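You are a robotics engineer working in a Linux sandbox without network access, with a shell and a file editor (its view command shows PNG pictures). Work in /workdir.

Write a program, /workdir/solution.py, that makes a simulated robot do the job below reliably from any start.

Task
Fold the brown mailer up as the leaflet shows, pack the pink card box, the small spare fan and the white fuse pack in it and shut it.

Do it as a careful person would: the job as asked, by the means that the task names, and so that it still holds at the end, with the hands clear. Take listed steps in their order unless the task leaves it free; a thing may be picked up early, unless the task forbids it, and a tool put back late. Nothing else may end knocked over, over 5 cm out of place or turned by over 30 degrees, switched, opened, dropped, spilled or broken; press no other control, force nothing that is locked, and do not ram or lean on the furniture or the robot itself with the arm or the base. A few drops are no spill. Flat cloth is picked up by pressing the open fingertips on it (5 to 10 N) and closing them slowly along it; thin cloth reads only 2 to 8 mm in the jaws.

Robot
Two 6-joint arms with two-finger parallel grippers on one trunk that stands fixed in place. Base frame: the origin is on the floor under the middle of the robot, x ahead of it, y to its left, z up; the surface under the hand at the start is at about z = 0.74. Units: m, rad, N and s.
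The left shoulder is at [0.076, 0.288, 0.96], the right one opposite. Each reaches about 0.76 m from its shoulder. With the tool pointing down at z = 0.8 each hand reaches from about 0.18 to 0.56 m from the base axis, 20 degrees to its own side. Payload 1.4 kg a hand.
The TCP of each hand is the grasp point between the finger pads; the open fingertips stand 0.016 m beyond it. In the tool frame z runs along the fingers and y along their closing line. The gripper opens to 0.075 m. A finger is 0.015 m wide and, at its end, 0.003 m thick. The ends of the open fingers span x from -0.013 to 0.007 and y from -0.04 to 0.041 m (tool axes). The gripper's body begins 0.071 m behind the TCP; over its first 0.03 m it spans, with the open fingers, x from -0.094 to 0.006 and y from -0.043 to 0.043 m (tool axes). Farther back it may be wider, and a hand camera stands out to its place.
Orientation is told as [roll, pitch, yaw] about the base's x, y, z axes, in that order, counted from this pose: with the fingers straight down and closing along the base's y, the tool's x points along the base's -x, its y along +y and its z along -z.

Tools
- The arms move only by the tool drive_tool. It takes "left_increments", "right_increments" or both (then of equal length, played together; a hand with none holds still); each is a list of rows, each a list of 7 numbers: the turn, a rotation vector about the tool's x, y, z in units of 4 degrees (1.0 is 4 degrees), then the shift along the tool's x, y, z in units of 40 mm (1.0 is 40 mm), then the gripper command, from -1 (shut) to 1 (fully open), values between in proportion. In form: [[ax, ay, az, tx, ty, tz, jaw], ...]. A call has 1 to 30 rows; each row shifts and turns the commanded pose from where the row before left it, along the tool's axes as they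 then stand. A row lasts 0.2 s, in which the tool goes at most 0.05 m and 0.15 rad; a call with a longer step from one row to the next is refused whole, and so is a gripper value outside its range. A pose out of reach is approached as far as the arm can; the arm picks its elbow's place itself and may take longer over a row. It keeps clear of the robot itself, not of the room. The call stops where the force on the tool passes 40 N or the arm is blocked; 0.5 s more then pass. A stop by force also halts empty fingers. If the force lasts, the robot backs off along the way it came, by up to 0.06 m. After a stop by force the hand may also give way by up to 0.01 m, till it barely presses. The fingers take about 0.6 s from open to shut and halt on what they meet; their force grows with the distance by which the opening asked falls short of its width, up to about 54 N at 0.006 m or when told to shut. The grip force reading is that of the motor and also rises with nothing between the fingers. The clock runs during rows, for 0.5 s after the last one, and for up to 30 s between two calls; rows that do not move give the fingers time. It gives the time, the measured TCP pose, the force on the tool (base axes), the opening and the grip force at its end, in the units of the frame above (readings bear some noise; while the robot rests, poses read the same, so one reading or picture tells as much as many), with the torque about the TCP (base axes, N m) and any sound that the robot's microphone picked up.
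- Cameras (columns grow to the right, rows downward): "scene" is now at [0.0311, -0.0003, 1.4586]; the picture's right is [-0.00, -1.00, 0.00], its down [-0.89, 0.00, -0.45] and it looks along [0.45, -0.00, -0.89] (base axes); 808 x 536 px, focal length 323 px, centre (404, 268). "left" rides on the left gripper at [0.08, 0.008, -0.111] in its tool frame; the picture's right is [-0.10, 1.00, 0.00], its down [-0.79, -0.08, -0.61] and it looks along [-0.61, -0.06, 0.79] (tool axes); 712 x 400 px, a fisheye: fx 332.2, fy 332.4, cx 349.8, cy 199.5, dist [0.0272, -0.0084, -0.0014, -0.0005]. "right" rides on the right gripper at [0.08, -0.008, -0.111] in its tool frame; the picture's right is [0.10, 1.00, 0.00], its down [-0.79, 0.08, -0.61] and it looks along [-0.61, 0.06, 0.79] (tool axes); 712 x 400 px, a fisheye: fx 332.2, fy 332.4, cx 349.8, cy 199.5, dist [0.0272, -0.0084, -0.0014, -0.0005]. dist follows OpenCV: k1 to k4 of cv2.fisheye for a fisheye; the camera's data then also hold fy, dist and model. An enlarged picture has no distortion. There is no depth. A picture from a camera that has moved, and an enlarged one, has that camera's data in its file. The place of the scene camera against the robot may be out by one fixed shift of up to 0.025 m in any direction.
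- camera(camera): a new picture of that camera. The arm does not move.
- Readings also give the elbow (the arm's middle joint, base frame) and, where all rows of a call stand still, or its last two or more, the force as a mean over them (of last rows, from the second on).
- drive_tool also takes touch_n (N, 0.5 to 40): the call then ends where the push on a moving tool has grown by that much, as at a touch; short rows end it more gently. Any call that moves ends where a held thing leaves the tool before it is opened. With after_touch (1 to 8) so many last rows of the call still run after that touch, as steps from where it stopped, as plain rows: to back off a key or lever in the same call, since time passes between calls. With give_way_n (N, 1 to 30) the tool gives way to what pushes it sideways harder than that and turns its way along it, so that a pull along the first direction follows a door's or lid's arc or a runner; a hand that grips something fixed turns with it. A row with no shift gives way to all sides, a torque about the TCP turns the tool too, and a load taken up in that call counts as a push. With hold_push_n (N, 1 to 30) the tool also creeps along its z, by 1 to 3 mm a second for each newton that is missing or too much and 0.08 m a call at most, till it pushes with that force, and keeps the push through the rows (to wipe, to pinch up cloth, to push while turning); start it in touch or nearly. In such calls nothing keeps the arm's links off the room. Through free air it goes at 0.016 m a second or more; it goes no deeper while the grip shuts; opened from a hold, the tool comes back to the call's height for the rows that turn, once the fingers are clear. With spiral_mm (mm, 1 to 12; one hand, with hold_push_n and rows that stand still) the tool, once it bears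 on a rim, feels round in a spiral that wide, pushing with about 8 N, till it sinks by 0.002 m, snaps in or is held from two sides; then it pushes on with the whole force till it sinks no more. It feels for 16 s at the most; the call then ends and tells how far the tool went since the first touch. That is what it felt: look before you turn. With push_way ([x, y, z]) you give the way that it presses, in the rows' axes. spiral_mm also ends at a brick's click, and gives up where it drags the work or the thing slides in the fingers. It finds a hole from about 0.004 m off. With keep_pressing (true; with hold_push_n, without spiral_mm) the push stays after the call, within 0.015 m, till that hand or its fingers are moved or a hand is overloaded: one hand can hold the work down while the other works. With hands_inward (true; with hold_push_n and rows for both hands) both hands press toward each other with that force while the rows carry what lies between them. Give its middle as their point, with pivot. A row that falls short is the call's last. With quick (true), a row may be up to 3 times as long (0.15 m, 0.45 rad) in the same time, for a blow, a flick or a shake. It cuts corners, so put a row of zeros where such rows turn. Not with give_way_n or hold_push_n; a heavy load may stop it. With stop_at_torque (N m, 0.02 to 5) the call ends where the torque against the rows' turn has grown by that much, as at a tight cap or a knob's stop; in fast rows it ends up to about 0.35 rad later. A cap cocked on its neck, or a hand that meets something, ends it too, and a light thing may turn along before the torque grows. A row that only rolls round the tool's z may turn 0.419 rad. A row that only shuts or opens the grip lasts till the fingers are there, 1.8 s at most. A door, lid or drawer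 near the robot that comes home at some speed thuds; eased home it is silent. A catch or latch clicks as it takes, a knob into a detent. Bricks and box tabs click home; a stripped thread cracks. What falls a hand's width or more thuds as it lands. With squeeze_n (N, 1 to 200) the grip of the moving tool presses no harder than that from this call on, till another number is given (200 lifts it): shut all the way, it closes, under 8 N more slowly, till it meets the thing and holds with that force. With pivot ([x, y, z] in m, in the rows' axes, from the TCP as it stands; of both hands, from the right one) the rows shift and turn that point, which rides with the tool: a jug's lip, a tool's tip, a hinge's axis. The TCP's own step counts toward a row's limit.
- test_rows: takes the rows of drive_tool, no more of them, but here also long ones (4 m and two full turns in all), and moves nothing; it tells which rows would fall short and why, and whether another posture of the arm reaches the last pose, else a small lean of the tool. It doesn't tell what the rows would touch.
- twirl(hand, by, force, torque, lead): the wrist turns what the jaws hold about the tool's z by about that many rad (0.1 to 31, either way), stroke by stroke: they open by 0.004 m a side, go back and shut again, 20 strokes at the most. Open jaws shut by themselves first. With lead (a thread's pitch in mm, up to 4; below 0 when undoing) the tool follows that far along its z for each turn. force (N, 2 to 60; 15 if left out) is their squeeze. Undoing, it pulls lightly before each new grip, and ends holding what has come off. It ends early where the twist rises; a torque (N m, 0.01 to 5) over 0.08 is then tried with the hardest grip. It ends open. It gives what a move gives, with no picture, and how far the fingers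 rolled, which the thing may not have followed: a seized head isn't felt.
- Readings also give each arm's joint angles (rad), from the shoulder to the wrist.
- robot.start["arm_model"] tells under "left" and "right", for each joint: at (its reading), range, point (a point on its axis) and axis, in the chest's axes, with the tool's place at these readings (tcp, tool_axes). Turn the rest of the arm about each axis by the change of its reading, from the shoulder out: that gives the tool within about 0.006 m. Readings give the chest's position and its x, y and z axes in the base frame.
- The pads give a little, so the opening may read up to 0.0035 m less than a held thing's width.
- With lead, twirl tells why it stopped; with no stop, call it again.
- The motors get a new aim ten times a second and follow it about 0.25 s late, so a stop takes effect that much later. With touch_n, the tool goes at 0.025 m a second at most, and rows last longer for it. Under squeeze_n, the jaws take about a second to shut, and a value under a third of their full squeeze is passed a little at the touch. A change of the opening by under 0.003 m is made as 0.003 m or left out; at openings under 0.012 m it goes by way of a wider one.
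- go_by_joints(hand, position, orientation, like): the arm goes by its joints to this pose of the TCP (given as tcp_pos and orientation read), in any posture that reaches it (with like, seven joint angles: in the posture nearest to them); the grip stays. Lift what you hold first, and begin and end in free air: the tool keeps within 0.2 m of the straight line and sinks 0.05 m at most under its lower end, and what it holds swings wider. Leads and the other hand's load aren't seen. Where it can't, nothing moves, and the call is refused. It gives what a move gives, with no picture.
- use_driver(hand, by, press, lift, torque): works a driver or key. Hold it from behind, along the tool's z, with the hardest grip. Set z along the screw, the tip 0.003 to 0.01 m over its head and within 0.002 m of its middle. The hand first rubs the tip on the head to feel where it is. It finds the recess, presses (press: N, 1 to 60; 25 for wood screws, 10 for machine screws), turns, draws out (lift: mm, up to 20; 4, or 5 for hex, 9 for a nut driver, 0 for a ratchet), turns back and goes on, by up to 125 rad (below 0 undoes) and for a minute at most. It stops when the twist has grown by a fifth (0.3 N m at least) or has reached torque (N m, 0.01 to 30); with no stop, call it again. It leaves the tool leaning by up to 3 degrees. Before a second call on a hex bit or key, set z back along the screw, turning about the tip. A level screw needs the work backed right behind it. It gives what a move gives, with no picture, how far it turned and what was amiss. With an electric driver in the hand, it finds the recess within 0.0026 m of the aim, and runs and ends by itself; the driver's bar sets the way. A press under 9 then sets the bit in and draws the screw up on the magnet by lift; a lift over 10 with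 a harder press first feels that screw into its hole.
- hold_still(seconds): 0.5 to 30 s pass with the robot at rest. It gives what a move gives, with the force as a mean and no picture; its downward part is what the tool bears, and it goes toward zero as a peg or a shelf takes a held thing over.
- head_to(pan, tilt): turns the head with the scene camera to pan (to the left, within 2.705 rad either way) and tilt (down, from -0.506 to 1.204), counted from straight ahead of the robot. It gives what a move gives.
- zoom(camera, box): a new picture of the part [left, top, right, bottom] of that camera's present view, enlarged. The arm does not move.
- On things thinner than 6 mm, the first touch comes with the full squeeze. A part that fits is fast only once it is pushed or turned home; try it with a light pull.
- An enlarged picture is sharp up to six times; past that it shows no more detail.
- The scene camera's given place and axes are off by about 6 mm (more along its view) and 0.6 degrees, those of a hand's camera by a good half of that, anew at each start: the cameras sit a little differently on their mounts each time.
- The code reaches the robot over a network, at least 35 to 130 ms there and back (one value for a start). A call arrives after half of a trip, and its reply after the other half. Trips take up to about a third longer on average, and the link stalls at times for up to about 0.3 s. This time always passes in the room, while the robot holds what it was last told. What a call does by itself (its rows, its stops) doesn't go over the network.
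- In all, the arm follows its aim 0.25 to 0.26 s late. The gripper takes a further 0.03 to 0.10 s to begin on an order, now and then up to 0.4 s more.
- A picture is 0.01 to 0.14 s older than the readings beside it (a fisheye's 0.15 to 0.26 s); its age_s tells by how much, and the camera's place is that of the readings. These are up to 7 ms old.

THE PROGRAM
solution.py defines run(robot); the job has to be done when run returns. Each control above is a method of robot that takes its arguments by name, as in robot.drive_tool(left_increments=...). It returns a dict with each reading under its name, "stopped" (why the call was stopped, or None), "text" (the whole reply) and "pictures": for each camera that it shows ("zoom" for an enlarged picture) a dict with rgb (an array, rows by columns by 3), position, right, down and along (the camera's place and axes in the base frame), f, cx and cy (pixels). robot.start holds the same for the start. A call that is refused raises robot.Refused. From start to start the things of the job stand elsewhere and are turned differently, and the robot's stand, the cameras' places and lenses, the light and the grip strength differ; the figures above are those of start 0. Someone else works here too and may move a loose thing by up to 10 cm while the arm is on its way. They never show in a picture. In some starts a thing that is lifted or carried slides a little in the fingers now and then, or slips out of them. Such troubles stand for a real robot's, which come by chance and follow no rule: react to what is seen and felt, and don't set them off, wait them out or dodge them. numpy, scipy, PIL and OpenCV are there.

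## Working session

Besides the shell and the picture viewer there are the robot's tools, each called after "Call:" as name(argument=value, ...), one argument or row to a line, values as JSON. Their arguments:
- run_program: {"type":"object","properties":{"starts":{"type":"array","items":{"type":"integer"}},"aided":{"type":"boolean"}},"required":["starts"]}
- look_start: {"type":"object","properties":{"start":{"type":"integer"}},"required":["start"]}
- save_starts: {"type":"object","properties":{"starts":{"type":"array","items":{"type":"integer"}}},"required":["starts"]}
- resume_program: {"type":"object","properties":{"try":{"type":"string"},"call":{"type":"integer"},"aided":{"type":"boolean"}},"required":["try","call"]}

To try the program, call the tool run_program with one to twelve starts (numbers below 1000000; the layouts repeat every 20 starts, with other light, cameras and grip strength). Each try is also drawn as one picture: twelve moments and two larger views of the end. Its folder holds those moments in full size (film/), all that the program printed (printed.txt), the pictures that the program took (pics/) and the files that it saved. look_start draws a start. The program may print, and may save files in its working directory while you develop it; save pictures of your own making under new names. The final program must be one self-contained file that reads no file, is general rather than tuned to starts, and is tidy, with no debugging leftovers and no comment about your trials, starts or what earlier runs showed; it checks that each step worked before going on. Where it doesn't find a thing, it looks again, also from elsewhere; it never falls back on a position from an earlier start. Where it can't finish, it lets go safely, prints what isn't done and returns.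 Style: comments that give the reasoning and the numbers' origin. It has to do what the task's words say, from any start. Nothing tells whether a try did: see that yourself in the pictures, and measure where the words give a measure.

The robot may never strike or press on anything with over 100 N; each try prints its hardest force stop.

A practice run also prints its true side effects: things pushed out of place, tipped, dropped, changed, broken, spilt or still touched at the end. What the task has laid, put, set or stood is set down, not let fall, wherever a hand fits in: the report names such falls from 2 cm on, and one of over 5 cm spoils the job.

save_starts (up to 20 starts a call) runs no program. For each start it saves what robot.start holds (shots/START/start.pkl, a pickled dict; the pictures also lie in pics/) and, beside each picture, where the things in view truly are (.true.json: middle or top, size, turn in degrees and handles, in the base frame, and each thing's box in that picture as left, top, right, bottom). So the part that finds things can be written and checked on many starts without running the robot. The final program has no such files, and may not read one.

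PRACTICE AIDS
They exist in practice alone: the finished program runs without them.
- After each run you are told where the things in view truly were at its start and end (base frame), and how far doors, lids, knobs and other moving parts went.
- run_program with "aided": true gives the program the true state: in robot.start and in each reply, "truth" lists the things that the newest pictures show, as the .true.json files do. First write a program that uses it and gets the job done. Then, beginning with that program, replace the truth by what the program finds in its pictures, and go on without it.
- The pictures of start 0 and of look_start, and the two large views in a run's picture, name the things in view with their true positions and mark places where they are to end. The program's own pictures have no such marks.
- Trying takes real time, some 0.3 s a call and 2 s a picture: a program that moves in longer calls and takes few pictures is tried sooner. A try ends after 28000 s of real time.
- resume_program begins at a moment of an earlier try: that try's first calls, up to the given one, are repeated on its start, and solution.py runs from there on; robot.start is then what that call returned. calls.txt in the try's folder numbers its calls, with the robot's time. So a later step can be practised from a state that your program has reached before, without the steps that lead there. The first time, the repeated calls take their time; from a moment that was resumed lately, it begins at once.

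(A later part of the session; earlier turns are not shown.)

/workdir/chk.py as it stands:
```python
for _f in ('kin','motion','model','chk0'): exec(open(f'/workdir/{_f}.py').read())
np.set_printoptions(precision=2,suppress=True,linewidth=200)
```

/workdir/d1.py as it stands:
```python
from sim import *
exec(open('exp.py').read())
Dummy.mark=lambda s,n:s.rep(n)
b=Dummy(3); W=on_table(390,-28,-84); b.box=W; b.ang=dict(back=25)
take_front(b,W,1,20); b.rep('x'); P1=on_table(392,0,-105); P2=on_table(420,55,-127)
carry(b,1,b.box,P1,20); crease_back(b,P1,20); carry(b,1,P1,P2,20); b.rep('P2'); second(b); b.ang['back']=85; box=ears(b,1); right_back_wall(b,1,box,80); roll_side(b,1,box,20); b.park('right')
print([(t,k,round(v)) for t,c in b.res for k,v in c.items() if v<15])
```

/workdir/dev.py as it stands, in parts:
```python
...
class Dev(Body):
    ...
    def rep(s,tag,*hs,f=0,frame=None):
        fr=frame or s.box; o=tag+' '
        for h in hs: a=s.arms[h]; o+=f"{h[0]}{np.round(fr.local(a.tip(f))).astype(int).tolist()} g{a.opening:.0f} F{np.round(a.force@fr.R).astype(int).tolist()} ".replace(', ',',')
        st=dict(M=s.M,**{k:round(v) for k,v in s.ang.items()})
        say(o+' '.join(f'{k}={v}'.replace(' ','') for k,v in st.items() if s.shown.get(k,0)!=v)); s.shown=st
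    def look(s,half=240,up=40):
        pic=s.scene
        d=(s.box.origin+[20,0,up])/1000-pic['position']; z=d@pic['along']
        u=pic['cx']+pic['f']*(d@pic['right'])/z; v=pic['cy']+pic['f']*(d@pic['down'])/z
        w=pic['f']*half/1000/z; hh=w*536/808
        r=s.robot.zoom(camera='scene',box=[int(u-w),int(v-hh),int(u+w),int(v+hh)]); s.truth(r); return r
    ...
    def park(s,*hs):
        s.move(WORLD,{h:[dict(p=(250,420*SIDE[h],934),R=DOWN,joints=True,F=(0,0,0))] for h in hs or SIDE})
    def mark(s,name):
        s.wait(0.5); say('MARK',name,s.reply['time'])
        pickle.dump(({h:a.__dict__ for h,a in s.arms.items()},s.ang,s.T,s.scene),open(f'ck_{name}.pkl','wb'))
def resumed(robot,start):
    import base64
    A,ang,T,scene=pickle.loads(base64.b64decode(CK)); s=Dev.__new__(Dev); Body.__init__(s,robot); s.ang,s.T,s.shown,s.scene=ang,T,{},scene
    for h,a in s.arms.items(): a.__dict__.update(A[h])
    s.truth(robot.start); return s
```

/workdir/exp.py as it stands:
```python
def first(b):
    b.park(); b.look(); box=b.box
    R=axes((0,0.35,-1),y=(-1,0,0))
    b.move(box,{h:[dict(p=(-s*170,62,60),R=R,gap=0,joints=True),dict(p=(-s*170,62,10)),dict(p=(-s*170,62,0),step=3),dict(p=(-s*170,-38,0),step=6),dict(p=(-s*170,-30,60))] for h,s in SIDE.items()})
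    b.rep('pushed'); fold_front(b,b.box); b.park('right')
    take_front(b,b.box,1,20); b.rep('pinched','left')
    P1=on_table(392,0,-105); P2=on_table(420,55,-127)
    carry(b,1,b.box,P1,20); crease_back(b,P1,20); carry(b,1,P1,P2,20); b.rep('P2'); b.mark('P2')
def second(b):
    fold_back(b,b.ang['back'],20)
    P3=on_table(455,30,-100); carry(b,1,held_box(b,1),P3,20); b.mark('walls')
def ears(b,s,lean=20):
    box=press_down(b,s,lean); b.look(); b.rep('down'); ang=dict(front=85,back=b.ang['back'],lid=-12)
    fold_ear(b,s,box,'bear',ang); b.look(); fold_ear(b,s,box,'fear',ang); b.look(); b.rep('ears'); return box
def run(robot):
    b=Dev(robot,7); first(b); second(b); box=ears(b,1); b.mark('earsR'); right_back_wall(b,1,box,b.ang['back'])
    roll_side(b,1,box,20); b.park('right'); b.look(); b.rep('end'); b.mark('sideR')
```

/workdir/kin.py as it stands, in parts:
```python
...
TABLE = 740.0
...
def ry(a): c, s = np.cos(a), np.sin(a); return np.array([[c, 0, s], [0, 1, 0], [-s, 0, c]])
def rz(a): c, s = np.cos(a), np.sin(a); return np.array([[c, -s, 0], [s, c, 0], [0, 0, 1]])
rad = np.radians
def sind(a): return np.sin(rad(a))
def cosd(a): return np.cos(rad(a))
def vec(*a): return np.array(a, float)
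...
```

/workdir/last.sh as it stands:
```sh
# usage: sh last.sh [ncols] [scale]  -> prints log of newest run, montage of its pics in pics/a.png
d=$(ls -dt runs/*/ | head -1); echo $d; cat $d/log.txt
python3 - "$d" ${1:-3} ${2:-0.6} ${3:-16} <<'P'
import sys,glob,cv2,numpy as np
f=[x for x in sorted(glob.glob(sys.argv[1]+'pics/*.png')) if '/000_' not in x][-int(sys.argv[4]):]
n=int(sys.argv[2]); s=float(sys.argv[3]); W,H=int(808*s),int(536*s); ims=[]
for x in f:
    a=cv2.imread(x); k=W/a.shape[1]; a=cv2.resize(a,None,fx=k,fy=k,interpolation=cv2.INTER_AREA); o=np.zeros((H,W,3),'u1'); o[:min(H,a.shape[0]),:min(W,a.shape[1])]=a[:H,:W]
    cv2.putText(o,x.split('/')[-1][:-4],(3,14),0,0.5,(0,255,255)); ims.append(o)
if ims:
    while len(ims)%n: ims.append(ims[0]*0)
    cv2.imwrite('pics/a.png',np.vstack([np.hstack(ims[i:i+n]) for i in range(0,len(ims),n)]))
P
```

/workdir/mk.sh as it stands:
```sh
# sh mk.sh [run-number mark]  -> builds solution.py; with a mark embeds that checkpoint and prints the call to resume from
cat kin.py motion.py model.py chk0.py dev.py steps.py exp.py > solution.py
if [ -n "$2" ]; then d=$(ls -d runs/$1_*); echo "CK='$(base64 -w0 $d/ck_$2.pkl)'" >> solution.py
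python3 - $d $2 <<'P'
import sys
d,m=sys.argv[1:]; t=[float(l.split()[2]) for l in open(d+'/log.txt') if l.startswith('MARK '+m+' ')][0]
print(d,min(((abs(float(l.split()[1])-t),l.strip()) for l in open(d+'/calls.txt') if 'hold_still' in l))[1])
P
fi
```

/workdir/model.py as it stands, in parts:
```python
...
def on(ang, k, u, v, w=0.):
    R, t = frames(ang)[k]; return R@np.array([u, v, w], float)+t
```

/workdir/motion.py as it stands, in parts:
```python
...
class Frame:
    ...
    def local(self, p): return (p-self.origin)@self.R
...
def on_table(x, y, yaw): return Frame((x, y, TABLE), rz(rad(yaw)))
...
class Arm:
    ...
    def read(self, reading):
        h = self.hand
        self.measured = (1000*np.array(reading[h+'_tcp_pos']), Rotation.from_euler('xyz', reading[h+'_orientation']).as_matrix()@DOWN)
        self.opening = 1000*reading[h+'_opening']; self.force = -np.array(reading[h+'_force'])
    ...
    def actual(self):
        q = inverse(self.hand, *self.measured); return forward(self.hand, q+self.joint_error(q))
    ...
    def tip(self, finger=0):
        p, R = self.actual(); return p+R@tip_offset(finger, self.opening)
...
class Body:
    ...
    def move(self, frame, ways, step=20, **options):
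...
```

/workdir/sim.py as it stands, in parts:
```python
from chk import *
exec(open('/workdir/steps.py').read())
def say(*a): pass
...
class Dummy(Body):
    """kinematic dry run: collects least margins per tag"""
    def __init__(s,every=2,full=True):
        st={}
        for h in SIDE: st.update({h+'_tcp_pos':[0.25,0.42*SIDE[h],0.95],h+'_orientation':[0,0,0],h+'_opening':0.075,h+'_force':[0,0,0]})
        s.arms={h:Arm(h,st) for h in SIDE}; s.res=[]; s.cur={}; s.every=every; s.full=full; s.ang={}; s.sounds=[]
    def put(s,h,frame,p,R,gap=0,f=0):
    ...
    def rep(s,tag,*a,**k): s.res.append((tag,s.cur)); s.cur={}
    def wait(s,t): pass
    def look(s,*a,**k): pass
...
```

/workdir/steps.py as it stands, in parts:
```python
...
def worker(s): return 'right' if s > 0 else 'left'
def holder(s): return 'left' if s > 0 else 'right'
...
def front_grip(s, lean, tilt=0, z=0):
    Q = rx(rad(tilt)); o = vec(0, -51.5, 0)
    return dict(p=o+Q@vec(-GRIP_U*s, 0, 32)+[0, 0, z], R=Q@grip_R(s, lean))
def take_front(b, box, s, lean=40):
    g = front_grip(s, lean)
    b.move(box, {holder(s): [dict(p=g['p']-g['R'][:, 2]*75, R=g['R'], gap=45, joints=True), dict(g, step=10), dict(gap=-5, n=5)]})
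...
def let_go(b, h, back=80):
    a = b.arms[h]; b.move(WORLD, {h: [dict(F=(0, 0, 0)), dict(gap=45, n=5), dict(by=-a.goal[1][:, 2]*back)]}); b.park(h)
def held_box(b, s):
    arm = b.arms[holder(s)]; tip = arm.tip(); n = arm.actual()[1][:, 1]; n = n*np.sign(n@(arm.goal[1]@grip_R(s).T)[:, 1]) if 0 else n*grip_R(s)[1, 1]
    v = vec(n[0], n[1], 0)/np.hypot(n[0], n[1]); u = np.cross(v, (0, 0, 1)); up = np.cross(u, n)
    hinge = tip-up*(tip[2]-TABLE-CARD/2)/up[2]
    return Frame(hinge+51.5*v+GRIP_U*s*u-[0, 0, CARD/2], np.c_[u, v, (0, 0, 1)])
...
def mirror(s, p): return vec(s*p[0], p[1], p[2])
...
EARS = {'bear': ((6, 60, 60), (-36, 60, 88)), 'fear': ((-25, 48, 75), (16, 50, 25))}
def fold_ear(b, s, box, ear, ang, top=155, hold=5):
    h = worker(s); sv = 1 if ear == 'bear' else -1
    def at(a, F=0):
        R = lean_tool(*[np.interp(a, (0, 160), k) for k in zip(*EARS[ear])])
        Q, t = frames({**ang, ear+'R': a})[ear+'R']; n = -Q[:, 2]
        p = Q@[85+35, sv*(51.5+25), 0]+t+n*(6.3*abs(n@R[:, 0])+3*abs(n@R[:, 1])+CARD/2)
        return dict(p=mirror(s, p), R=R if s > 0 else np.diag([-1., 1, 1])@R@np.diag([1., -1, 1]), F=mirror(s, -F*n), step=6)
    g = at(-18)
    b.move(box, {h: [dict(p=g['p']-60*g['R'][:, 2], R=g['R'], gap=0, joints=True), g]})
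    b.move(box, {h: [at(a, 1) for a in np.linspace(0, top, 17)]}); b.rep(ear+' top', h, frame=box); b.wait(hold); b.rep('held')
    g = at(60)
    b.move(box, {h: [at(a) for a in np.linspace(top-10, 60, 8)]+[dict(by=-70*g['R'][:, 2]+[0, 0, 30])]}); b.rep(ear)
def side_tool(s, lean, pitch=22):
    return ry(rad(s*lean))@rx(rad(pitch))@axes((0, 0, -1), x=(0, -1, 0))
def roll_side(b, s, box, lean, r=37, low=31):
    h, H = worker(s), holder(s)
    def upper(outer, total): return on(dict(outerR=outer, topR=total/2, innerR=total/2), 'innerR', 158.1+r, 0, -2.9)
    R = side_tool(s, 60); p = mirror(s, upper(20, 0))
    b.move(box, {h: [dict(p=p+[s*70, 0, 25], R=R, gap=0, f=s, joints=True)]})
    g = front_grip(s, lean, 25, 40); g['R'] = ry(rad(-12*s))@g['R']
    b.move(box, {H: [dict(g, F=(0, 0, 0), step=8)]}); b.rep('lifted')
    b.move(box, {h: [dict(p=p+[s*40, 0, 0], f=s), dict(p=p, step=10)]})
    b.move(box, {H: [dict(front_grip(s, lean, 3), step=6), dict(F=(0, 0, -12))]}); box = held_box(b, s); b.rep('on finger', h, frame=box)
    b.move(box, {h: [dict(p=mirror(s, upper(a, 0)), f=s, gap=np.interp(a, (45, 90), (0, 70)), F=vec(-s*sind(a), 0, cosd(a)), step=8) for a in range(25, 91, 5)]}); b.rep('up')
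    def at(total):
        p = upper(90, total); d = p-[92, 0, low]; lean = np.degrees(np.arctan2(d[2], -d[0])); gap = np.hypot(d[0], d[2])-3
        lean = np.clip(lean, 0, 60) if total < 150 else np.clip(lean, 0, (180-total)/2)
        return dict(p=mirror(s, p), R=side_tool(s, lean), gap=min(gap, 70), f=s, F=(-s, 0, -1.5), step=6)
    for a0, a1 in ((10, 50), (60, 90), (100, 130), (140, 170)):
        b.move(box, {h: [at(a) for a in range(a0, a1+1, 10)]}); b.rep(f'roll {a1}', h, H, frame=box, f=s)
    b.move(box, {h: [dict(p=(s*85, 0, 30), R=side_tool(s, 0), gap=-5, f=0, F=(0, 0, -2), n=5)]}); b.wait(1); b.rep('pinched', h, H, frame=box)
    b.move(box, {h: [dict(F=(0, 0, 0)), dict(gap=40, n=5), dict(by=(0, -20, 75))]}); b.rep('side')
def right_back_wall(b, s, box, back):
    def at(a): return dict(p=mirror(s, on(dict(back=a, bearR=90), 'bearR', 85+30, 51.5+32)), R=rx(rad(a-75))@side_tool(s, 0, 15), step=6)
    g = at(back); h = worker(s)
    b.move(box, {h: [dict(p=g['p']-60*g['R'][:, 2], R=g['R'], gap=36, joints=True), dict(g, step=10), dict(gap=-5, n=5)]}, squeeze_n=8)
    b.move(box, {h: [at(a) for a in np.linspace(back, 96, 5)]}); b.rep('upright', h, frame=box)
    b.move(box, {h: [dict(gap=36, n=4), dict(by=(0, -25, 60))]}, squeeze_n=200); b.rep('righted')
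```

Call:
run_program(
  starts=[7],
  aided=true,
)

```text
start 7: the program ran to its end; ended at 265 s after 80 calls; force stops 0; side effects: spares box front is still touched; picture: runs/039_start7/film.png
truly, at the start (base frame, m): brown mailer middle [0.471, -0.017, 0.741], turned -84.0 degrees; pink card box middle [0.396, -0.326, 0.748], turned 34.0 degrees; brown mailer inside top [0.475, -0.017, 0.743], turned -84.0 degrees; small spare fan middle [0.555, 0.193, 0.748], turned 56.0 degrees; white fuse pack middle [0.508, -0.331, 0.748], turned 91.0 degrees; brown mailer right front ear middle [0.401, -0.132, 0.741], turned to -0.0 degrees (shut 90.0, open 0.0); brown mailer right inner wall middle [0.49, -0.205, 0.741], turned to -0.0 degrees (shut 90.0, open 0.0); brown mailer right wall top middle [0.487, -0.171, 0.741], turned to -0.0 degrees (shut 90.0, open 0.0); brown mailer right outer wall middle [0.483, -0.136, 0.741], turned to -0.0 degrees (shut 90.0, open 0.0); brown mailer front wall middle [0.389, -0.026, 0.741], turned to 0.0 degrees (shut 90.0, open 0.0); brown mailer right back ear middle [0.563, -0.116, 0.741], turned to 0.0 degrees (shut 90.0, open 0.0); brown mailer left inner wall middle [0.451, 0.171, 0.741], turned to -0.0 degrees (shut 90.0, open 0.0); brown mailer left front ear middle [0.379, 0.082, 0.741], turned to -0.0 degrees (shut 90.0, open 0.0); brown mailer back wall middle [0.554, -0.008, 0.741], turned to -0.0 degrees (shut 90.0, open 0.0); brown mailer left wall top middle [0.455, 0.137, 0.741], turned to -0.0 degrees (shut 90.0, open 0.0); brown mailer right lid wing middle [0.645, -0.1, 0.741], turned to 0.0 degrees (shut 90.0, open 0.0)
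truly, at the end (base frame, m): brown mailer middle [0.449, 0.026, 0.742], turned -100.0 degrees; pink card box middle [0.396, -0.326, 0.748], turned 34.0 degrees; brown mailer inside top [0.453, 0.026, 0.743], turned -100.0 degrees; white fuse pack middle [0.508, -0.331, 0.748], turned 91.0 degrees; brown mailer left front ear middle [0.415, 0.142, 0.771], turned to -1.2 degrees (shut 90.0, open 0.0); brown mailer front wall middle [0.396, 0.036, 0.773], turned to 86.7 degrees (shut 90.0, open 0.0); brown mailer left outer wall middle [0.471, 0.144, 0.742], turned to 0.8 degrees (shut 90.0, open 0.0); brown mailer left wall top middle [0.477, 0.179, 0.742], turned to 1.1 degrees (shut 90.0, open 0.0); brown mailer left back ear middle [0.529, 0.12, 0.77], turned to -17.2 degrees (shut 90.0, open 0.0); brown mailer back wall middle [0.503, 0.016, 0.773], turned to 82.8 degrees (shut 90.0, open 0.0); brown mailer left inner wall middle [0.483, 0.212, 0.744], turned to 1.2 degrees (shut 90.0, open 0.0); brown mailer right front ear middle [0.403, -0.052, 0.773], turned to 89.2 degrees (shut 90.0, open 0.0); brown mailer left lid wing middle [0.547, 0.11, 0.849], turned to 0.1 degrees (shut 90.0, open 0.0); brown mailer lid middle [0.529, 0.011, 0.849], turned to -19.1 degrees (shut 90.0, open 0.0); brown mailer right inner wall middle [0.431, -0.072, 0.813], turned to 48.2 degrees (shut 90.0, open 0.0); brown mailer right back ear middle [0.465, -0.065, 0.774], turned to 85.2 degrees (shut 90.0, open 0.0)
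truly, parts that move: brown mailer right front ear turns from 90 (shut) to 0 (open) degrees: -0 at the start, -4.7 to 156.1 on the way, 89.2 at the end; brown mailer right inner wall turns from 90 (shut) to 0 (open) degrees: -0 at the start, -0 to 90.8 on the way, 48.2 at the end; brown mailer right wall top turns from 90 (shut) to 0 (open) degrees: -0 at the start, -0.1 to 88.7 on the way, 49.4 at the end; brown mailer right outer wall turns from 90 (shut) to 0 (open) degrees: -0 at the start, -0 to 90.5 on the way, 51.7 at the end; brown mailer front wall turns from 90 (shut) to 0 (open) degrees: 0 at the start, 0 to 137.1 on the way, 86.7 at the end; brown mailer right back ear turns from 90 (shut) to 0 (open) degrees: 0 at the start, -40.1 to 146.7 on the way, 85.2 at the end; brown mailer left inner wall turns from 90 (shut) to 0 (open) degrees: -0 at the start, -0 to 1.2 on the way, 1.2 at the end; brown mailer left front ear turns from 90 (shut) to 0 (open) degrees: -0 at the start, -4.7 to -0 on the way, -1.2 at the end
```

```bash
cd /workdir; sh last.sh 4 0.6 8 | tail -42
```

```text
beta M=(412,-8,46,-106.0,59) outerR=1 front=42 bearR=1 back=58
lowered M=(389,-1,1,-105.0,1) front=90 back=28
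P2 M=(413,54,2,-127.0,2) front=89 back=26 outerL=1
MARK P2 109.3
lid pinched r[61,165,56] g2 F[0,-5,0] M=(412,54,1,-127.0,0) front=67 outerL=0
back 45 f1.0 lag4 back=41 lid=1
back 62 f1.5 lag5 back=56 lid=3
back 80 f2.2 lag6 M=(412,55,1,-127.0,0) back=73 lid=2
back 98 f3.0 lag5 M=(411,55,1,-127.0,0) front=68 back=90 lid=-1
back 110 f3.6 lag9 back=97 lid=-4
back 122 f4.6 lag10 M=(411,55,0,-128.0,0) back=106 lid=-10
back 134 f5.7 lag4 back=124 lid=-27
back 145 f6.2 lag2 bearR=-2 back=137 bearL=-2 lid=-40
back 153 f6.4 lag7 bearR=-6 back=140 bearL=-6
back 160 f7.2 lag10 front=67 bearR=-12 back=143 bearL=-12 lid=-42
back 160 f8.4 lag8 bearR=-18 back=145 bearL=-18 lid=-44
back 160 f9.3 lag6 bearR=-22 back=147 bearL=-22 lid=-45
held r[64,-16,90] g2 F[-5,0,-15] M=(411,56,0,-127.0,0) outerR=0 bearR=-40 bearL=-40 lid=-50
released M=(411,56,1,-127.0,0) bearR=-19 back=87 bearL=-19 lid=-17
MARK walls 166.4
down M=(451,26,1,-101.0,0) front=85 back=82 outerL=1 bearL=-17 lid=-18
bear top r[58,34,26] g0 F[-1,1,-5] bearR=147 back=71 lid=-19
held M=(451,26,0,-101.0,0) bearR=146
bear M=(451,26,1,-101.0,0) bearR=85
fear top r[54,-36,26] g0 F[-3,1,0] M=(451,27,1,-100.0,0) fearR=155 front=84
held M=(451,27,0,-100.0,0) fearR=156
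fear M=(451,27,1,-100.0,0) fearR=91
ears 
MARK earsR 214.4
upright r[86,20,30] g3 F[2,-5,0] M=(451,27,2,-100.0,1) front=86 bearR=90 back=93
righted M=(451,27,1,-100.0,0) front=84 bearR=85
lifted M=(443,22,45,-101.0,13) front=59 innerL=1 fearL=0 back=85 topL=1
on finger r[189,0,31] g0 F[-1,0,-1] M=(449,26,1,-100.0,0) innerR=8 topR=8 outerR=15 front=87 fearL=-1 back=82
up innerR=5 topR=6 outerR=88 bearR=89
roll 50 r[63,1,87] g70 F[-4,1,-4] l[-55,-50,29] g2 F[0,1,-13] innerR=12 topR=48 outerR=90 bearR=91
roll 90 r[47,1,69] g58 F[-1,-1,1] l[-56,-50,29] g2 F[-1,1,-12] innerR=10 topR=82 bearR=90
roll 130 r[54,1,46] g39 F[-5,3,-4] l[-56,-50,29] g2 F[1,0,-13] M=(449,26,0,-100.0,0) innerR=40 topR=89 back=83
roll 170 r[70,1,32] g19 F[-7,2,-4] l[-56,-50,29] g2 F[0,0,-14] innerR=74
pinched r[83,2,32] g16 F[0,-1,-6] l[-56,-53,28] g2 F[0,1,-14] fearR=94 innerR=91 topR=77 bearR=92
side M=(449,26,1,-100.0,0) fearR=89 innerR=48 topR=49 outerR=52 bearR=85
end 
MARK sideR 265.3
```

```bash
cd /workdir; python3 - <<'E'
s=open('/workdir/steps.py').read()
old=s[s.index("def roll_side"):s.index("def right_back_wall")]
new='''def roll_side(b, s, box, lean):
    h, H = worker(s), holder(s)
    def upper(outer, total, r=37):
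        top = min(0.85*total, 85); return on(dict(outerR=outer, topR=top, innerR=total-top), 'innerR', 158.1+r, 0, -2.9)
    R = side_tool(s, 60); p = mirror(s, upper(20, 0))
    b.move(box, {h: [dict(p=p+[s*70, 0, 25], R=R, gap=0, f=s, joints=True)]})
    g = front_grip(s, lean, 25, 40); g['R'] = ry(rad(-12*s))@g['R']
    b.move(box, {H: [dict(g, F=(0, 0, 0), step=8)]}); b.rep('lifted')
    b.move(box, {h: [dict(p=p+[s*40, 0, 0], f=s), dict(p=p, step=10)]})
    b.move(box, {H: [dict(front_grip(s, lean, 3), step=6), dict(F=(0, 0, -12))]}); box = held_box(b, s); b.rep('on finger', h, frame=box)
    b.move(box, {h: [dict(p=mirror(s, upper(a, 0)), f=s, gap=np.interp(a, (45, 90), (0, 70)), F=vec(-s*sind(a), 0, cosd(a)), step=8) for a in range(25, 91, 5)]}); b.rep('up')
    def at(total):
        p = upper(90, total, np.interp(total, (110, 160), (37, 54))); d = p-[92, 0, np.interp(total, (110, 160), (31, 12))]
        lean = np.clip(np.degrees(np.arctan2(d[2], -d[0])), 0, 60)
        return dict(p=mirror(s, p), R=side_tool(s, lean), gap=min(np.hypot(d[0], d[2])-3, 70), f=s, F=(-s, 0, -1.5), step=6)
    for a0, a1 in ((10, 50), (60, 90), (100, 130), (140, 160)):
        b.move(box, {h: [at(a) for a in range(a0, a1+1, 10)]}); b.rep(f'roll {a1}', h, frame=box, f=s)
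    b.mark('rolled'); click(b, s, box)
def click(b, s, box):
    h = worker(s)
    for gap in (18, 14, 10, 6, -5):
        b.move(box, {h: [dict(p=(s*91, 0, 12), R=side_tool(s, 0), gap=gap, f=-s, F=(0, 0, 0), n=3)]}); b.rep(f"gap {gap} {b.reply[h+'_gripper_force']}", h, frame=box, f=-s)
    b.move(box, {h: [dict(n=5)]}, squeeze_n=3); b.rep('eased', h, frame=box)
    b.move(box, {h: [dict(gap=40, n=5), dict(by=(0, -30, 90))]}, squeeze_n=200); b.rep('side')
'''
s=s.replace(old,new); open('/workdir/steps.py','w').write(s)
s=open('/workdir/exp.py').read()
s=s[:s.index('def run')]+'''def run(robot):
    b=resumed(robot,7); box=held_box(b,1); right_back_wall(b,1,box,b.ang['back'])
    roll_side(b,1,box,20); b.park('right'); b.look(); b.rep('end'); b.mark('sideR')
'''
open('/workdir/exp.py','w').write(s)
E
python3 d1.py; sh mk.sh 039 earsR
```

```text
runs/039_start7 62 214.4 s hold_stillTraceback (most recent call last):
  File "/workdir/d1.py", line 6, in <module>
    carry(b,1,b.box,P1,20); crease_back(b,P1,20); carry(b,1,P1,P2,20); b.rep('P2'); second(b); b.ang['back']=85; box=ears(b,1); right_back_wall(b,1,box,80); roll_side(b,1,box,20); b.park('right')
                                                                                                                                                             ~~~~~~~~~^^^^^^^^^^^^
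  File "<string>", line 102, in roll_side
  File "<string>", line 106, in click
AttributeError: 'Dummy' object has no attribute 'reply'
```

```bash
cd /workdir; sed -i "s/s.ang={}; s.sounds=\[\]/s.ang={}; s.sounds=[]; s.reply=__import__('collections').defaultdict(float)/; s/    def wait(s,t): pass/    def wait(s,t): pass\n    def mark(s,n): s.rep(n)/" sim.py; python3 d1.py | tr ')' '\n' | grep -v "'jl', 1"
```

```text
, ('lid pinched', 'jr', 14
]
```

Call:
resume_program(
  try="039_start7",
  call=62,
  aided=true,
)

```text
start 7: the program ran to its end; ended at 283 s after 29 calls; force stops 0; side effects: spares box front is still touched; picture: runs/040_start7/film.png
truly, at the start (base frame, m): brown mailer middle [0.471, -0.017, 0.741], turned -84.0 degrees; pink card box middle [0.396, -0.326, 0.748], turned 34.0 degrees; brown mailer inside top [0.475, -0.017, 0.743], turned -84.0 degrees; small spare fan middle [0.555, 0.193, 0.748], turned 56.0 degrees; white fuse pack middle [0.508, -0.331, 0.748], turned 91.0 degrees; brown mailer right front ear middle [0.401, -0.132, 0.741], turned to -0.0 degrees (shut 90.0, open 0.0); brown mailer right inner wall middle [0.49, -0.205, 0.741], turned to -0.0 degrees (shut 90.0, open 0.0); brown mailer right wall top middle [0.487, -0.171, 0.741], turned to -0.0 degrees (shut 90.0, open 0.0); brown mailer right outer wall middle [0.483, -0.136, 0.741], turned to -0.0 degrees (shut 90.0, open 0.0); brown mailer front wall middle [0.389, -0.026, 0.741], turned to 0.0 degrees (shut 90.0, open 0.0); brown mailer right back ear middle [0.563, -0.116, 0.741], turned to 0.0 degrees (shut 90.0, open 0.0); brown mailer left inner wall middle [0.451, 0.171, 0.741], turned to -0.0 degrees (shut 90.0, open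 0.0); brown mailer left front ear middle [0.379, 0.082, 0.741], turned to -0.0 degrees (shut 90.0, open 0.0); brown mailer back wall middle [0.554, -0.008, 0.741], turned to -0.0 degrees (shut 90.0, open 0.0); brown mailer left wall top middle [0.455, 0.137, 0.741], turned to -0.0 degrees (shut 90.0, open 0.0); brown mailer right lid wing middle [0.645, -0.1, 0.741], turned to 0.0 degrees (shut 90.0, open 0.0)
truly, at the end (base frame, m): brown mailer middle [0.448, 0.028, 0.742], turned -100.0 degrees; pink card box middle [0.396, -0.326, 0.748], turned 34.0 degrees; brown mailer inside top [0.452, 0.027, 0.743], turned -100.0 degrees; white fuse pack middle [0.508, -0.331, 0.748], turned 91.0 degrees; brown mailer left front ear middle [0.414, 0.143, 0.771], turned to -1.1 degrees (shut 90.0, open 0.0); brown mailer front wall middle [0.395, 0.037, 0.773], turned to 86.8 degrees (shut 90.0, open 0.0); brown mailer left outer wall middle [0.47, 0.146, 0.742], turned to 0.8 degrees (shut 90.0, open 0.0); brown mailer left wall top middle [0.476, 0.18, 0.742], turned to 1.1 degrees (shut 90.0, open 0.0); brown mailer left back ear middle [0.528, 0.121, 0.771], turned to -17.2 degrees (shut 90.0, open 0.0); brown mailer back wall middle [0.502, 0.018, 0.773], turned to 83.4 degrees (shut 90.0, open 0.0); brown mailer left inner wall middle [0.482, 0.213, 0.744], turned to 1.2 degrees (shut 90.0, open 0.0); brown mailer right front ear middle [0.402, -0.05, 0.773], turned to 89.4 degrees (shut 90.0, open 0.0); brown mailer left lid wing middle [0.545, 0.112, 0.849], turned to 0.1 degrees (shut 90.0, open 0.0); brown mailer right inner wall middle [0.433, -0.052, 0.775], turned to 102.8 degrees (shut 90.0, open 0.0); brown mailer right wall top middle [0.433, -0.056,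 0.805], turned to 76.3 degrees (shut 90.0, open 0.0); brown mailer lid middle [0.527, 0.013, 0.849], turned to -18.9 degrees (shut 90.0, open 0.0)
truly, parts that move: brown mailer right front ear turns from 90 (shut) to 0 (open) degrees: -0 at the start, -4.7 to 156.1 on the way, 89.4 at the end; brown mailer right inner wall turns from 90 (shut) to 0 (open) degrees: -0 at the start, -0 to 106.3 on the way, 102.8 at the end; brown mailer right wall top turns from 90 (shut) to 0 (open) degrees: -0 at the start, -0.1 to 89.6 on the way, 76.3 at the end; brown mailer right outer wall turns from 90 (shut) to 0 (open) degrees: -0 at the start, -0 to 90.5 on the way, 89.7 at the end; brown mailer front wall turns from 90 (shut) to 0 (open) degrees: 0 at the start, 0 to 137.1 on the way, 86.8 at the end; brown mailer right back ear turns from 90 (shut) to 0 (open) degrees: 0 at the start, -40.1 to 146.7 on the way, 89.4 at the end; brown mailer left inner wall turns from 90 (shut) to 0 (open) degrees: -0 at the start, -0 to 1.2 on the way, 1.2 at the end; brown mailer left front ear turns from 90 (shut) to 0 (open) degrees: -0 at the start, -4.7 to -0 on the way, -1.1 at the end
```

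```bash
cd /workdir; sh last.sh 1 1 1 | tail -22
```

```text
upright r[87,20,31] g3 F[1,-1,-1] M=(451,27,1,-100.0,1) fearR=91 front=85 bearR=90 fearL=-1 back=93 outerL=1 bearL=-17 lid=-19
righted M=(451,27,1,-100.0,0) front=84 bearR=85
lifted M=(442,23,45,-101.0,14) front=59 innerL=1 fearL=0 back=85 topL=1
on finger r[189,2,31] g0 F[0,0,-1] M=(448,27,1,-100.0,0) innerR=8 topR=8 outerR=15 front=87 fearL=-1 back=82
up innerR=5 topR=6 outerR=88 front=86 bearR=89
roll 50 r[59,1,87] g70 F[-5,2,-4] fearR=92 innerR=10 topR=51 outerR=90 bearR=91
roll 90 r[46,1,65] g58 F[-3,0,-1] M=(448,27,0,-100.0,0) fearR=91 innerR=12 topR=84 bearR=90
roll 130 r[47,0,39] g46 F[-4,1,-3] innerR=44 topR=87 back=83
roll 160 r[61,2,17] g29 F[-2,1,-4] innerR=69 topR=90 back=84
MARK rolled 255.4
   NOTE stopped in row 3 (right hand): the held thing left the tool; the commanded pose is now the measured one
gap 18 6.4 r[93,3,13] g17 F[-4,2,-1] M=(448,28,1,-100.0,0) fearR=90 innerR=100 topR=72
   NOTE stopped in row 3 (right hand): the held thing left the tool; the commanded pose is now the measured one
gap 14 4.2 r[93,3,13] g14 F[0,-1,-3] M=(448,28,0,-100.0,0) innerR=106 topR=69 front=87
   NOTE stopped in row 2 (right hand): the held thing left the tool; the commanded pose is now the measured one
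gap 10 20.9 r[94,2,10] g9 F[3,-1,1] innerR=103 topR=77
gap 6 37.5 r[94,3,10] g8 F[2,-2,2] M=(448,28,1,-100.0,0) innerR=104
gap -5 37.6 r[94,3,10] g8 F[4,-2,3] topR=76 bearR=89
eased r[89,3,10] g8 F[4,-2,2] 
side fearR=89 innerR=103
end back=83
MARK sideR 283.3
```

```bash
cd /workdir
python3 - <<'E'
s=open('/workdir/steps.py').read()
s=s.replace("def roll_side(b, s, box, lean):\n    h, H = worker(s), holder(s)","def roll_side(b, s, hold):\n    h, H = worker(s), holder(s); box = hold.box()")
s=s.replace("    g = front_grip(s, lean, 25, 40); g['R'] = ry(rad(-12*s))@g['R']\n    b.move(box, {H: [dict(g, F=(0, 0, 0), step=8)]})","    b.move(box, {H: [dict(hold.tipped, F=(0, 0, 0), step=8)]})")
s=s.replace("b.move(box, {H: [dict(front_grip(s, lean, 3), step=6), dict(F=(0, 0, -12))]}); box = held_box(b, s);","box = hold.set_down(box);")
s=s.replace("g = at(-18)","g = at(-32 if ear == 'bear' else -18)").replace("def fold_ear(b, s, box, ear, ang, top=155, hold=5):","def fold_ear(b, s, box, ear, ang, top=156, hold=5):")
s=s.replace("for a in np.linspace(0, top, 17)]})","for a in np.linspace(-12, top, 18)]})")
old=s[s.index("    b.mark('rolled'); click"):s.index("def right_back_wall")]
new='''    b.move(box, {h: [dict(p=(s*91, 0, 12), R=side_tool(s, 0), gap=gap, f=-s, F=(0, 0, 0), n=3) for gap in (18, 12, -5)]}); b.rep('pinched', h, frame=box)
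    b.move(box, {h: [dict(gap=30, n=4), dict(p=(s*85, -25, 85), f=0), dict(gap=0, n=4)]}); b.rep('side')
    b.move(box, {h: [dict(p=(s*84, 0, 75), R=side_tool(s, 0, 22)@rz(rad(90*s))), dict(p=(s*84, 0, 66), step=3), dict(F=(0, 0, -15))]}); b.wait(3); b.rep('pressed', h, frame=box)
    b.move(box, {h: [dict(F=(0, 0, 0)), dict(p=(s*85, -15, 90), R=side_tool(s, 0))]}); b.rep('side')
    return box
class FrontHold:
    def __init__(self, b, lean):
        self.b, self.hand = b, 'left'; self.down = front_grip(1, lean, 3)
        self.tipped = front_grip(1, lean, 25, 40); self.tipped['R'] = ry(rad(-12))@self.tipped['R']
    def box(self): return held_box(self.b, 1)
    def set_down(self, box):
        self.b.move(box, {self.hand: [dict(self.down, step=6), dict(F=(0, 0, -12))]}); return self.box()
class SideHold(FrontHold):
    def __init__(self, b, s, box):
        self.b, self.s, self.hand = b, s, worker(s); R = side_tool(s, 0); p = vec(85*s, 0, 30)
        self.down = dict(p=p, R=R); self.tipped = dict(p=p+[0, 0, 12], R=ry(rad(13*s))@R)
        b.move(box, {self.hand: [dict(p=p+[0, -20, 55], R=R, gap=36, joints=True), dict(self.down, step=10), dict(gap=-5, n=5)]})
        self.v = box.local(b.arms[self.hand].tip())[1]
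    def box(self):
        arm = self.b.arms[self.hand]; n = -arm.actual()[1][:, 1]; u = vec(n[0], n[1], 0)/np.hypot(n[0], n[1]); v = np.cross((0, 0, 1), u)
        o = arm.tip()-85.2*self.s*u-self.v*v; o[2] = TABLE; return Frame(o, np.c_[u, v, (0, 0, 1)])
    def carry(self, to):
        up = dict(p=self.down['p']+[0, 0, 12], R=self.down['R'])
        self.b.move(self.box(), {self.hand: [dict(up, F=(0, 0, 0), step=6), dict(up, frame=to, step=12)]}); return self.set_down(to)
'''
s=s.replace(old,new); open('/workdir/steps.py','w').write(s)
s=open('/workdir/exp.py').read()
s=s[:s.index('def run')]+'''def left_side(b,box):
    hold=SideHold(b,1,box); let_go(b,'left'); box=hold.carry(on_table(450,-30,-80)); b.look(); b.rep('held R'); say(box.origin); ang=dict(front=87,back=85,lid=-18)
    fold_ear(b,-1,box,'bear',ang,158); b.look(); fold_ear(b,-1,box,'fear',ang); b.look(); b.mark('earsL')
    roll_side(b,-1,hold); b.park('left'); let_go(b,'right'); b.look(); b.rep('end'); b.mark('tray')
def run(robot):
    b=resumed(robot,7); hold=FrontHold(b,20); right_back_wall(b,1,hold.box(),b.ang['back'])
    box=roll_side(b,1,hold); b.look(); b.rep('end'); b.mark('sideR'); left_side(b,box)
'''
open('/workdir/exp.py','w').write(s)
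E
cat > d1.py <<'E'
from sim import *
exec(open('exp.py').read())
def resumed(r,s):
    global b
    b=Dummy(3); b.box=P=on_table(450,27,-100); take_front(b,P,1,20); b.rep('x'); b.res=[]; b.ang=dict(back=76,lid=-20); return b
run(None); print([(t,k,round(v)) for t,c in b.res for k,v in c.items() if v<15])
E
python3 d1.py; sh mk.sh 039 earsR
```

```text
[('pressed', 'jr', -15), ('pressed', 'hands', 14), ('side', 'jr', -15), ('side', 'hands', 9), ('pressed', 'jl', -15), ('side', 'jl', -15)]
runs/039_start7 62 214.4 s hold_still
```

```bash
cd /workdir; sed -i 's/side_tool(s, 0, 22)@rz(rad(90\*s))/side_tool(s, 0, 15)@rz(rad(-45*s))/' steps.py; python3 d1.py; sh mk.sh 039 earsR
```

```text
[('pressed', 'hands', 1), ('side', 'hands', 1), ('pressed', 'hands', 4), ('side', 'hands', 4)]
runs/039_start7 62 214.4 s hold_still
```

```bash
cd /workdir; sed -i 's/side_tool(s, 0, 15)@rz(rad(-45\*s))/side_tool(s, 12)/' steps.py; python3 d1.py; sh mk.sh 039 earsR
```

```text
[]
runs/039_start7 62 214.4 s hold_still
```

Call:
resume_program(
  try="039_start7",
  call=62,
  aided=true,
)

```text
start 7: the program ran to its end; ended at 391 s after 57 calls; force stops 0; side effects: none; picture: runs/041_start7/film.png
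truly, at the start (base frame, m): brown mailer middle [0.471, -0.017, 0.741], turned -84.0 degrees; pink card box middle [0.396, -0.326, 0.748], turned 34.0 degrees; brown mailer inside top [0.475, -0.017, 0.743], turned -84.0 degrees; small spare fan middle [0.555, 0.193, 0.748], turned 56.0 degrees; white fuse pack middle [0.508, -0.331, 0.748], turned 91.0 degrees; brown mailer right front ear middle [0.401, -0.132, 0.741], turned to -0.0 degrees (shut 90.0, open 0.0); brown mailer right inner wall middle [0.49, -0.205, 0.741], turned to -0.0 degrees (shut 90.0, open 0.0); brown mailer right wall top middle [0.487, -0.171, 0.741], turned to -0.0 degrees (shut 90.0, open 0.0); brown mailer right outer wall middle [0.483, -0.136, 0.741], turned to -0.0 degrees (shut 90.0, open 0.0); brown mailer front wall middle [0.389, -0.026, 0.741], turned to 0.0 degrees (shut 90.0, open 0.0); brown mailer right back ear middle [0.563, -0.116, 0.741], turned to 0.0 degrees (shut 90.0, open 0.0); brown mailer left inner wall middle [0.451, 0.171, 0.741], turned to -0.0 degrees (shut 90.0, open 0.0); brown mailer left front ear middle [0.379, 0.082, 0.741], turned to -0.0 degrees (shut 90.0, open 0.0); brown mailer back wall middle [0.554, -0.008, 0.741], turned to -0.0 degrees (shut 90.0, open 0.0); brown mailer left wall top middle [0.455, 0.137, 0.741], turned to -0.0 degrees (shut 90.0, open 0.0); brown mailer right lid wing middle [0.645, -0.1, 0.741], turned to 0.0 degrees (shut 90.0, open 0.0)
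truly, at the end (base frame, m): brown mailer middle [0.453, 0.051, 0.741], turned -75.0 degrees; pink card box middle [0.396, -0.326, 0.748], turned 34.0 degrees; brown mailer inside top [0.457, 0.052, 0.743], turned -75.0 degrees; small spare fan middle [0.601, 0.183, 0.748], turned 56.0 degrees; white fuse pack middle [0.508, -0.331, 0.748], turned 91.0 degrees; brown mailer left inner wall middle [0.403, 0.233, 0.742], turned to 0.7 degrees (shut 90.0, open 0.0); brown mailer left wall top middle [0.412, 0.2, 0.742], turned to 0.5 degrees (shut 90.0, open 0.0); brown mailer left front ear middle [0.364, 0.138, 0.769], turned to -1.2 degrees (shut 90.0, open 0.0); brown mailer left outer wall middle [0.421, 0.167, 0.742], turned to 0.0 degrees (shut 90.0, open 0.0); brown mailer left back ear middle [0.478, 0.169, 0.772], turned to 10.1 degrees (shut 90.0, open 0.0); brown mailer left lid wing middle [0.525, 0.173, 0.839], turned to -21.0 degrees (shut 90.0, open 0.0); brown mailer right inner wall middle [0.495, -0.103, 0.784], turned to 63.9 degrees (shut 90.0, open 0.0); brown mailer front wall middle [0.392, 0.034, 0.771], turned to 68.6 degrees (shut 90.0, open 0.0)
truly, parts that move: brown mailer right front ear turns from 90 (shut) to 0 (open) degrees: -0 at the start, -0 to 91.3 on the way, 73.6 at the end; brown mailer right inner wall turns from 90 (shut) to 0 (open) degrees: -0 at the start, -0 to 111.1 on the way, 63.9 at the end; brown mailer right wall top turns from 90 (shut) to 0 (open) degrees: -0 at the start, -2.2 to 90.3 on the way, 11.7 at the end; brown mailer right outer wall turns from 90 (shut) to 0 (open) degrees: -0 at the start, -0.1 to 90.5 on the way, 8.7 at the end; brown mailer front wall turns from 90 (shut) to 0 (open) degrees: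 0 at the start, 0 to 86.6 on the way, 68.6 at the end; brown mailer right back ear turns from 90 (shut) to 0 (open) degrees: 0 at the start, 0 to 96.5 on the way, 79.6 at the end; brown mailer left inner wall turns from 90 (shut) to 0 (open) degrees: -0 at the start, -0 to 1.2 on the way, 0.7 at the end; brown mailer left front ear turns from 90 (shut) to 0 (open) degrees: -0 at the start, -1.3 to -0 on the way, -1.2 at the end
```

```bash
cd /workdir; sh last.sh 3 0.7 6 | tail -42
```

```text
runs/041_start7/
upright r[87,20,30] g3 F[1,-2,0] M=(451,27,2,-100.0,2) fearR=91 front=86 bearR=90 fearL=-1 back=93 outerL=1 bearL=-17 lid=-19
righted M=(451,27,1,-100.0,0) front=84 bearR=85
lifted M=(443,23,45,-101.0,14) front=58 innerL=1 fearL=0 back=85 topL=1
on finger r[189,0,31] g0 F[-1,-1,-1] M=(449,27,1,-100.0,1) innerR=8 topR=8 outerR=15 front=87 fearL=-1 back=83
up M=(449,27,1,-100.0,0) innerR=5 topR=6 outerR=88 front=86 bearR=89
roll 50 r[59,1,88] g70 F[-3,2,-2] innerR=10 topR=51 outerR=90 bearR=91 back=82
roll 90 r[46,0,65] g58 F[-4,1,-1] innerR=12 topR=84 bearR=90 back=83
roll 130 r[48,1,41] g46 F[-6,4,-3] M=(449,27,0,-100.0,0) innerR=39 topR=89
roll 160 r[63,2,17] g27 F[-3,2,-4] innerR=70 topR=90 back=84
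pinched r[89,4,17] g9 F[2,-2,-2] M=(449,27,1,-100.0,0) fearR=90 innerR=111 topR=69 front=87
side fearR=89 innerR=65 topR=50 outerR=52 front=86 bearR=85
pressed r[82,-5,65] g0 F[0,1,-16] M=(449,27,0,-100.0,0) innerR=70 topR=49 outerR=55 bearR=96
side M=(449,27,1,-100.0,0) innerR=65 outerR=51 bearR=85
end 
MARK sideR 274.6
held R M=(449,43,1,-82.0,0) fearR=73 innerR=97 topR=-2 outerR=0 front=78 bearR=79 back=85 outerL=-1
[448.24 -27.26 740.  ]
bear top l[-79,82,49] g0 F[11,-7,-6] M=(421,20,31,-70.0,20) fearR=74 innerR=100 outerR=20 bearR=80 outerL=-10 bearL=13 wingL=-26
held M=(421,20,31,-69.0,20) outerL=-9
bear M=(424,25,1,-71.0,0) innerR=99 outerR=0 outerL=0 bearL=10 wingL=-18 lid=-20
fear top l[-54,-42,26] g0 F[1,1,-1] M=(429,26,1,-73.0,0) front=71 back=76
held M=(430,26,1,-73.0,0)
fear M=(432,27,1,-74.0,0) wingL=-21
MARK earsL 338.3
lifted M=(452,51,4,-75.0,4) innerR=65 topR=12 outerR=2
on finger l[-180,-21,33] g0 F[1,0,-2] M=(452,51,1,-75.0,0) innerR=88 topR=-1 outerR=0
up M=(453,51,1,-75.0,0) topR=-2
roll 50 l[-58,-5,86] g70 F[2,1,-3] 
roll 90 l[-47,-6,62] g57 F[0,0,1] innerR=89
roll 130 l[-45,-4,34] g47 F[0,1,0] 
roll 160 l[-57,-4,13] g29 F[3,2,-1] 
pinched l[-90,-1,11] g0 F[-3,-2,1] 
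side 
pressed l[-133,-42,14] g0 F[0,1,-2] front=69 topL=0
side 
end M=(453,51,0,-75.0,0) innerR=64 topR=12 outerR=9
MARK tray 391.1
```

View /workdir/pics/a.png

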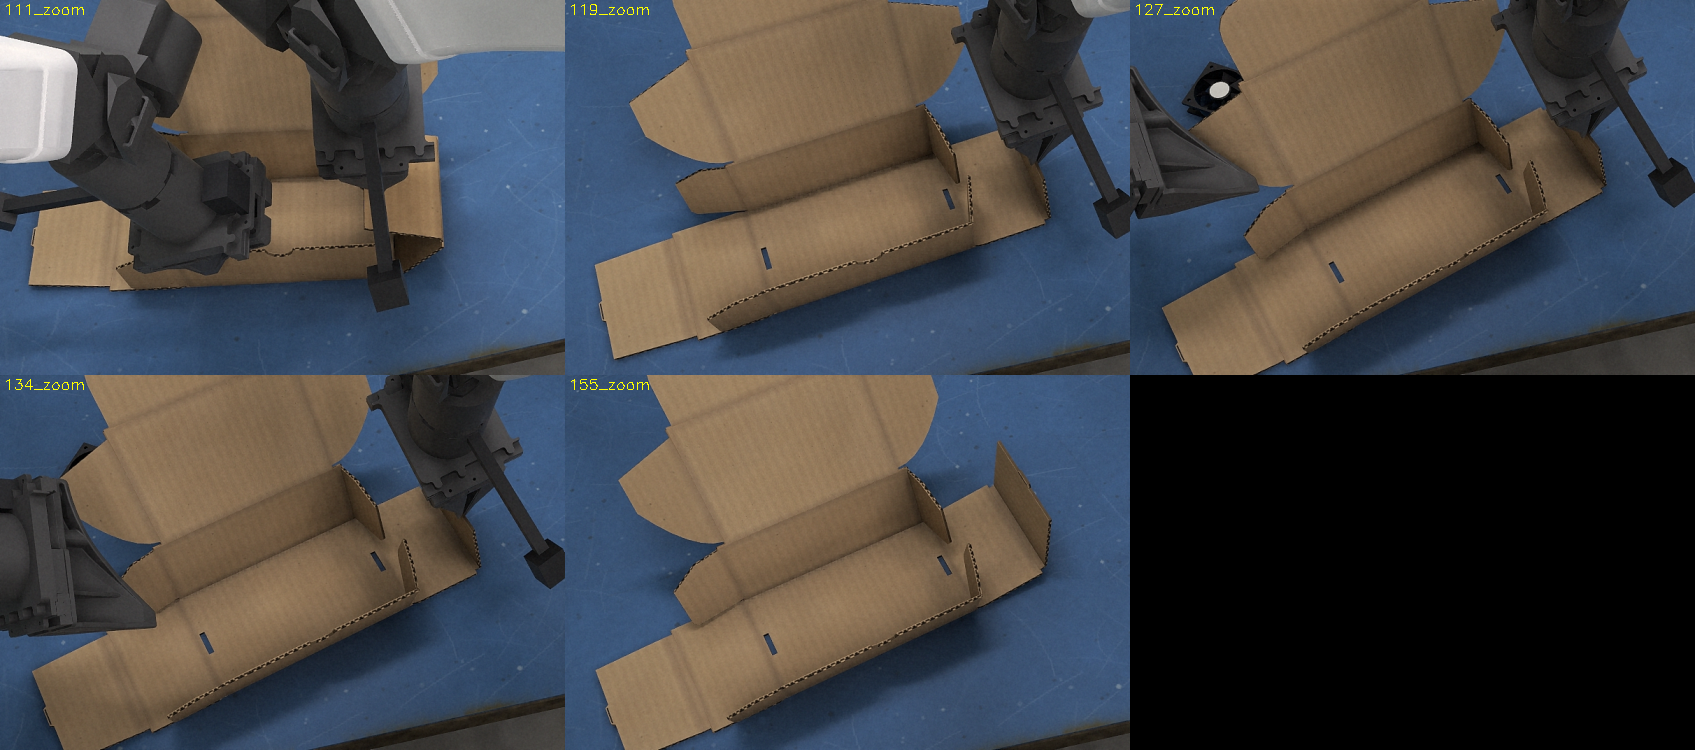

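```bash
cd /workdir; python3 - <<'E'
s=open('/workdir/steps.py').read()
old=s[s.index("    b.move(box, {h: [dict(p=(s*91, 0, 12)"):s.index("class FrontHold")]
new='''    return seat_tab(b, s, box)
def seat_tab(b, s, box):
    h = worker(s)
    b.move(box, {h: [dict(p=(s*91, 0, 15), R=side_tool(s, 0), gap=gap, f=-s, F=(0, 0, 0), n=4) for gap in (18, 12, -5)]}, squeeze_n=20); b.rep('pinched', h, frame=box)
    b.move(box, {h: [dict(n=5)]}, squeeze_n=4); b.rep('eased', h, frame=box)
    b.move(box, {h: [dict(p=(s*91, 0, 7), f=-s, F=(0, 0, -7), n=8)]}); b.rep('slid', h, frame=box)
    b.move(box, {h: [dict(F=(0, 0, 0)), dict(gap=30, n=4), dict(p=(s*85, -25, 85), f=0), dict(gap=0, n=4)]}, squeeze_n=200); b.rep('side')
    b.move(box, {h: [dict(p=(s*84, 0, 75), R=side_tool(s, 12)), dict(p=(s*84, 0, 66), step=3), dict(F=(0, 0, -15))]}); b.wait(3); b.rep('pressed', h, frame=box)
    b.move(box, {h: [dict(F=(0, 0, 0)), dict(p=(s*85, -15, 90), R=side_tool(s, 0))]}); b.rep('side')
    return box
'''
s=s.replace(old,new); open('/workdir/steps.py','w').write(s)
s=open('/workdir/exp.py').read()
s=s[:s.index('def run')]+'''def run(robot):
    b=resumed(robot,7); b.look(); box=seat_tab(b,1,held_box(b,1)); b.look(); b.rep('end'); b.mark('sideR')
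    if b.ang['outerR']>85: left_side(b,box)
'''
open('/workdir/exp.py','w').write(s)
E
sh mk.sh 040 rolled
```

```text
runs/040_start7 75 255.4 s hold_still
```

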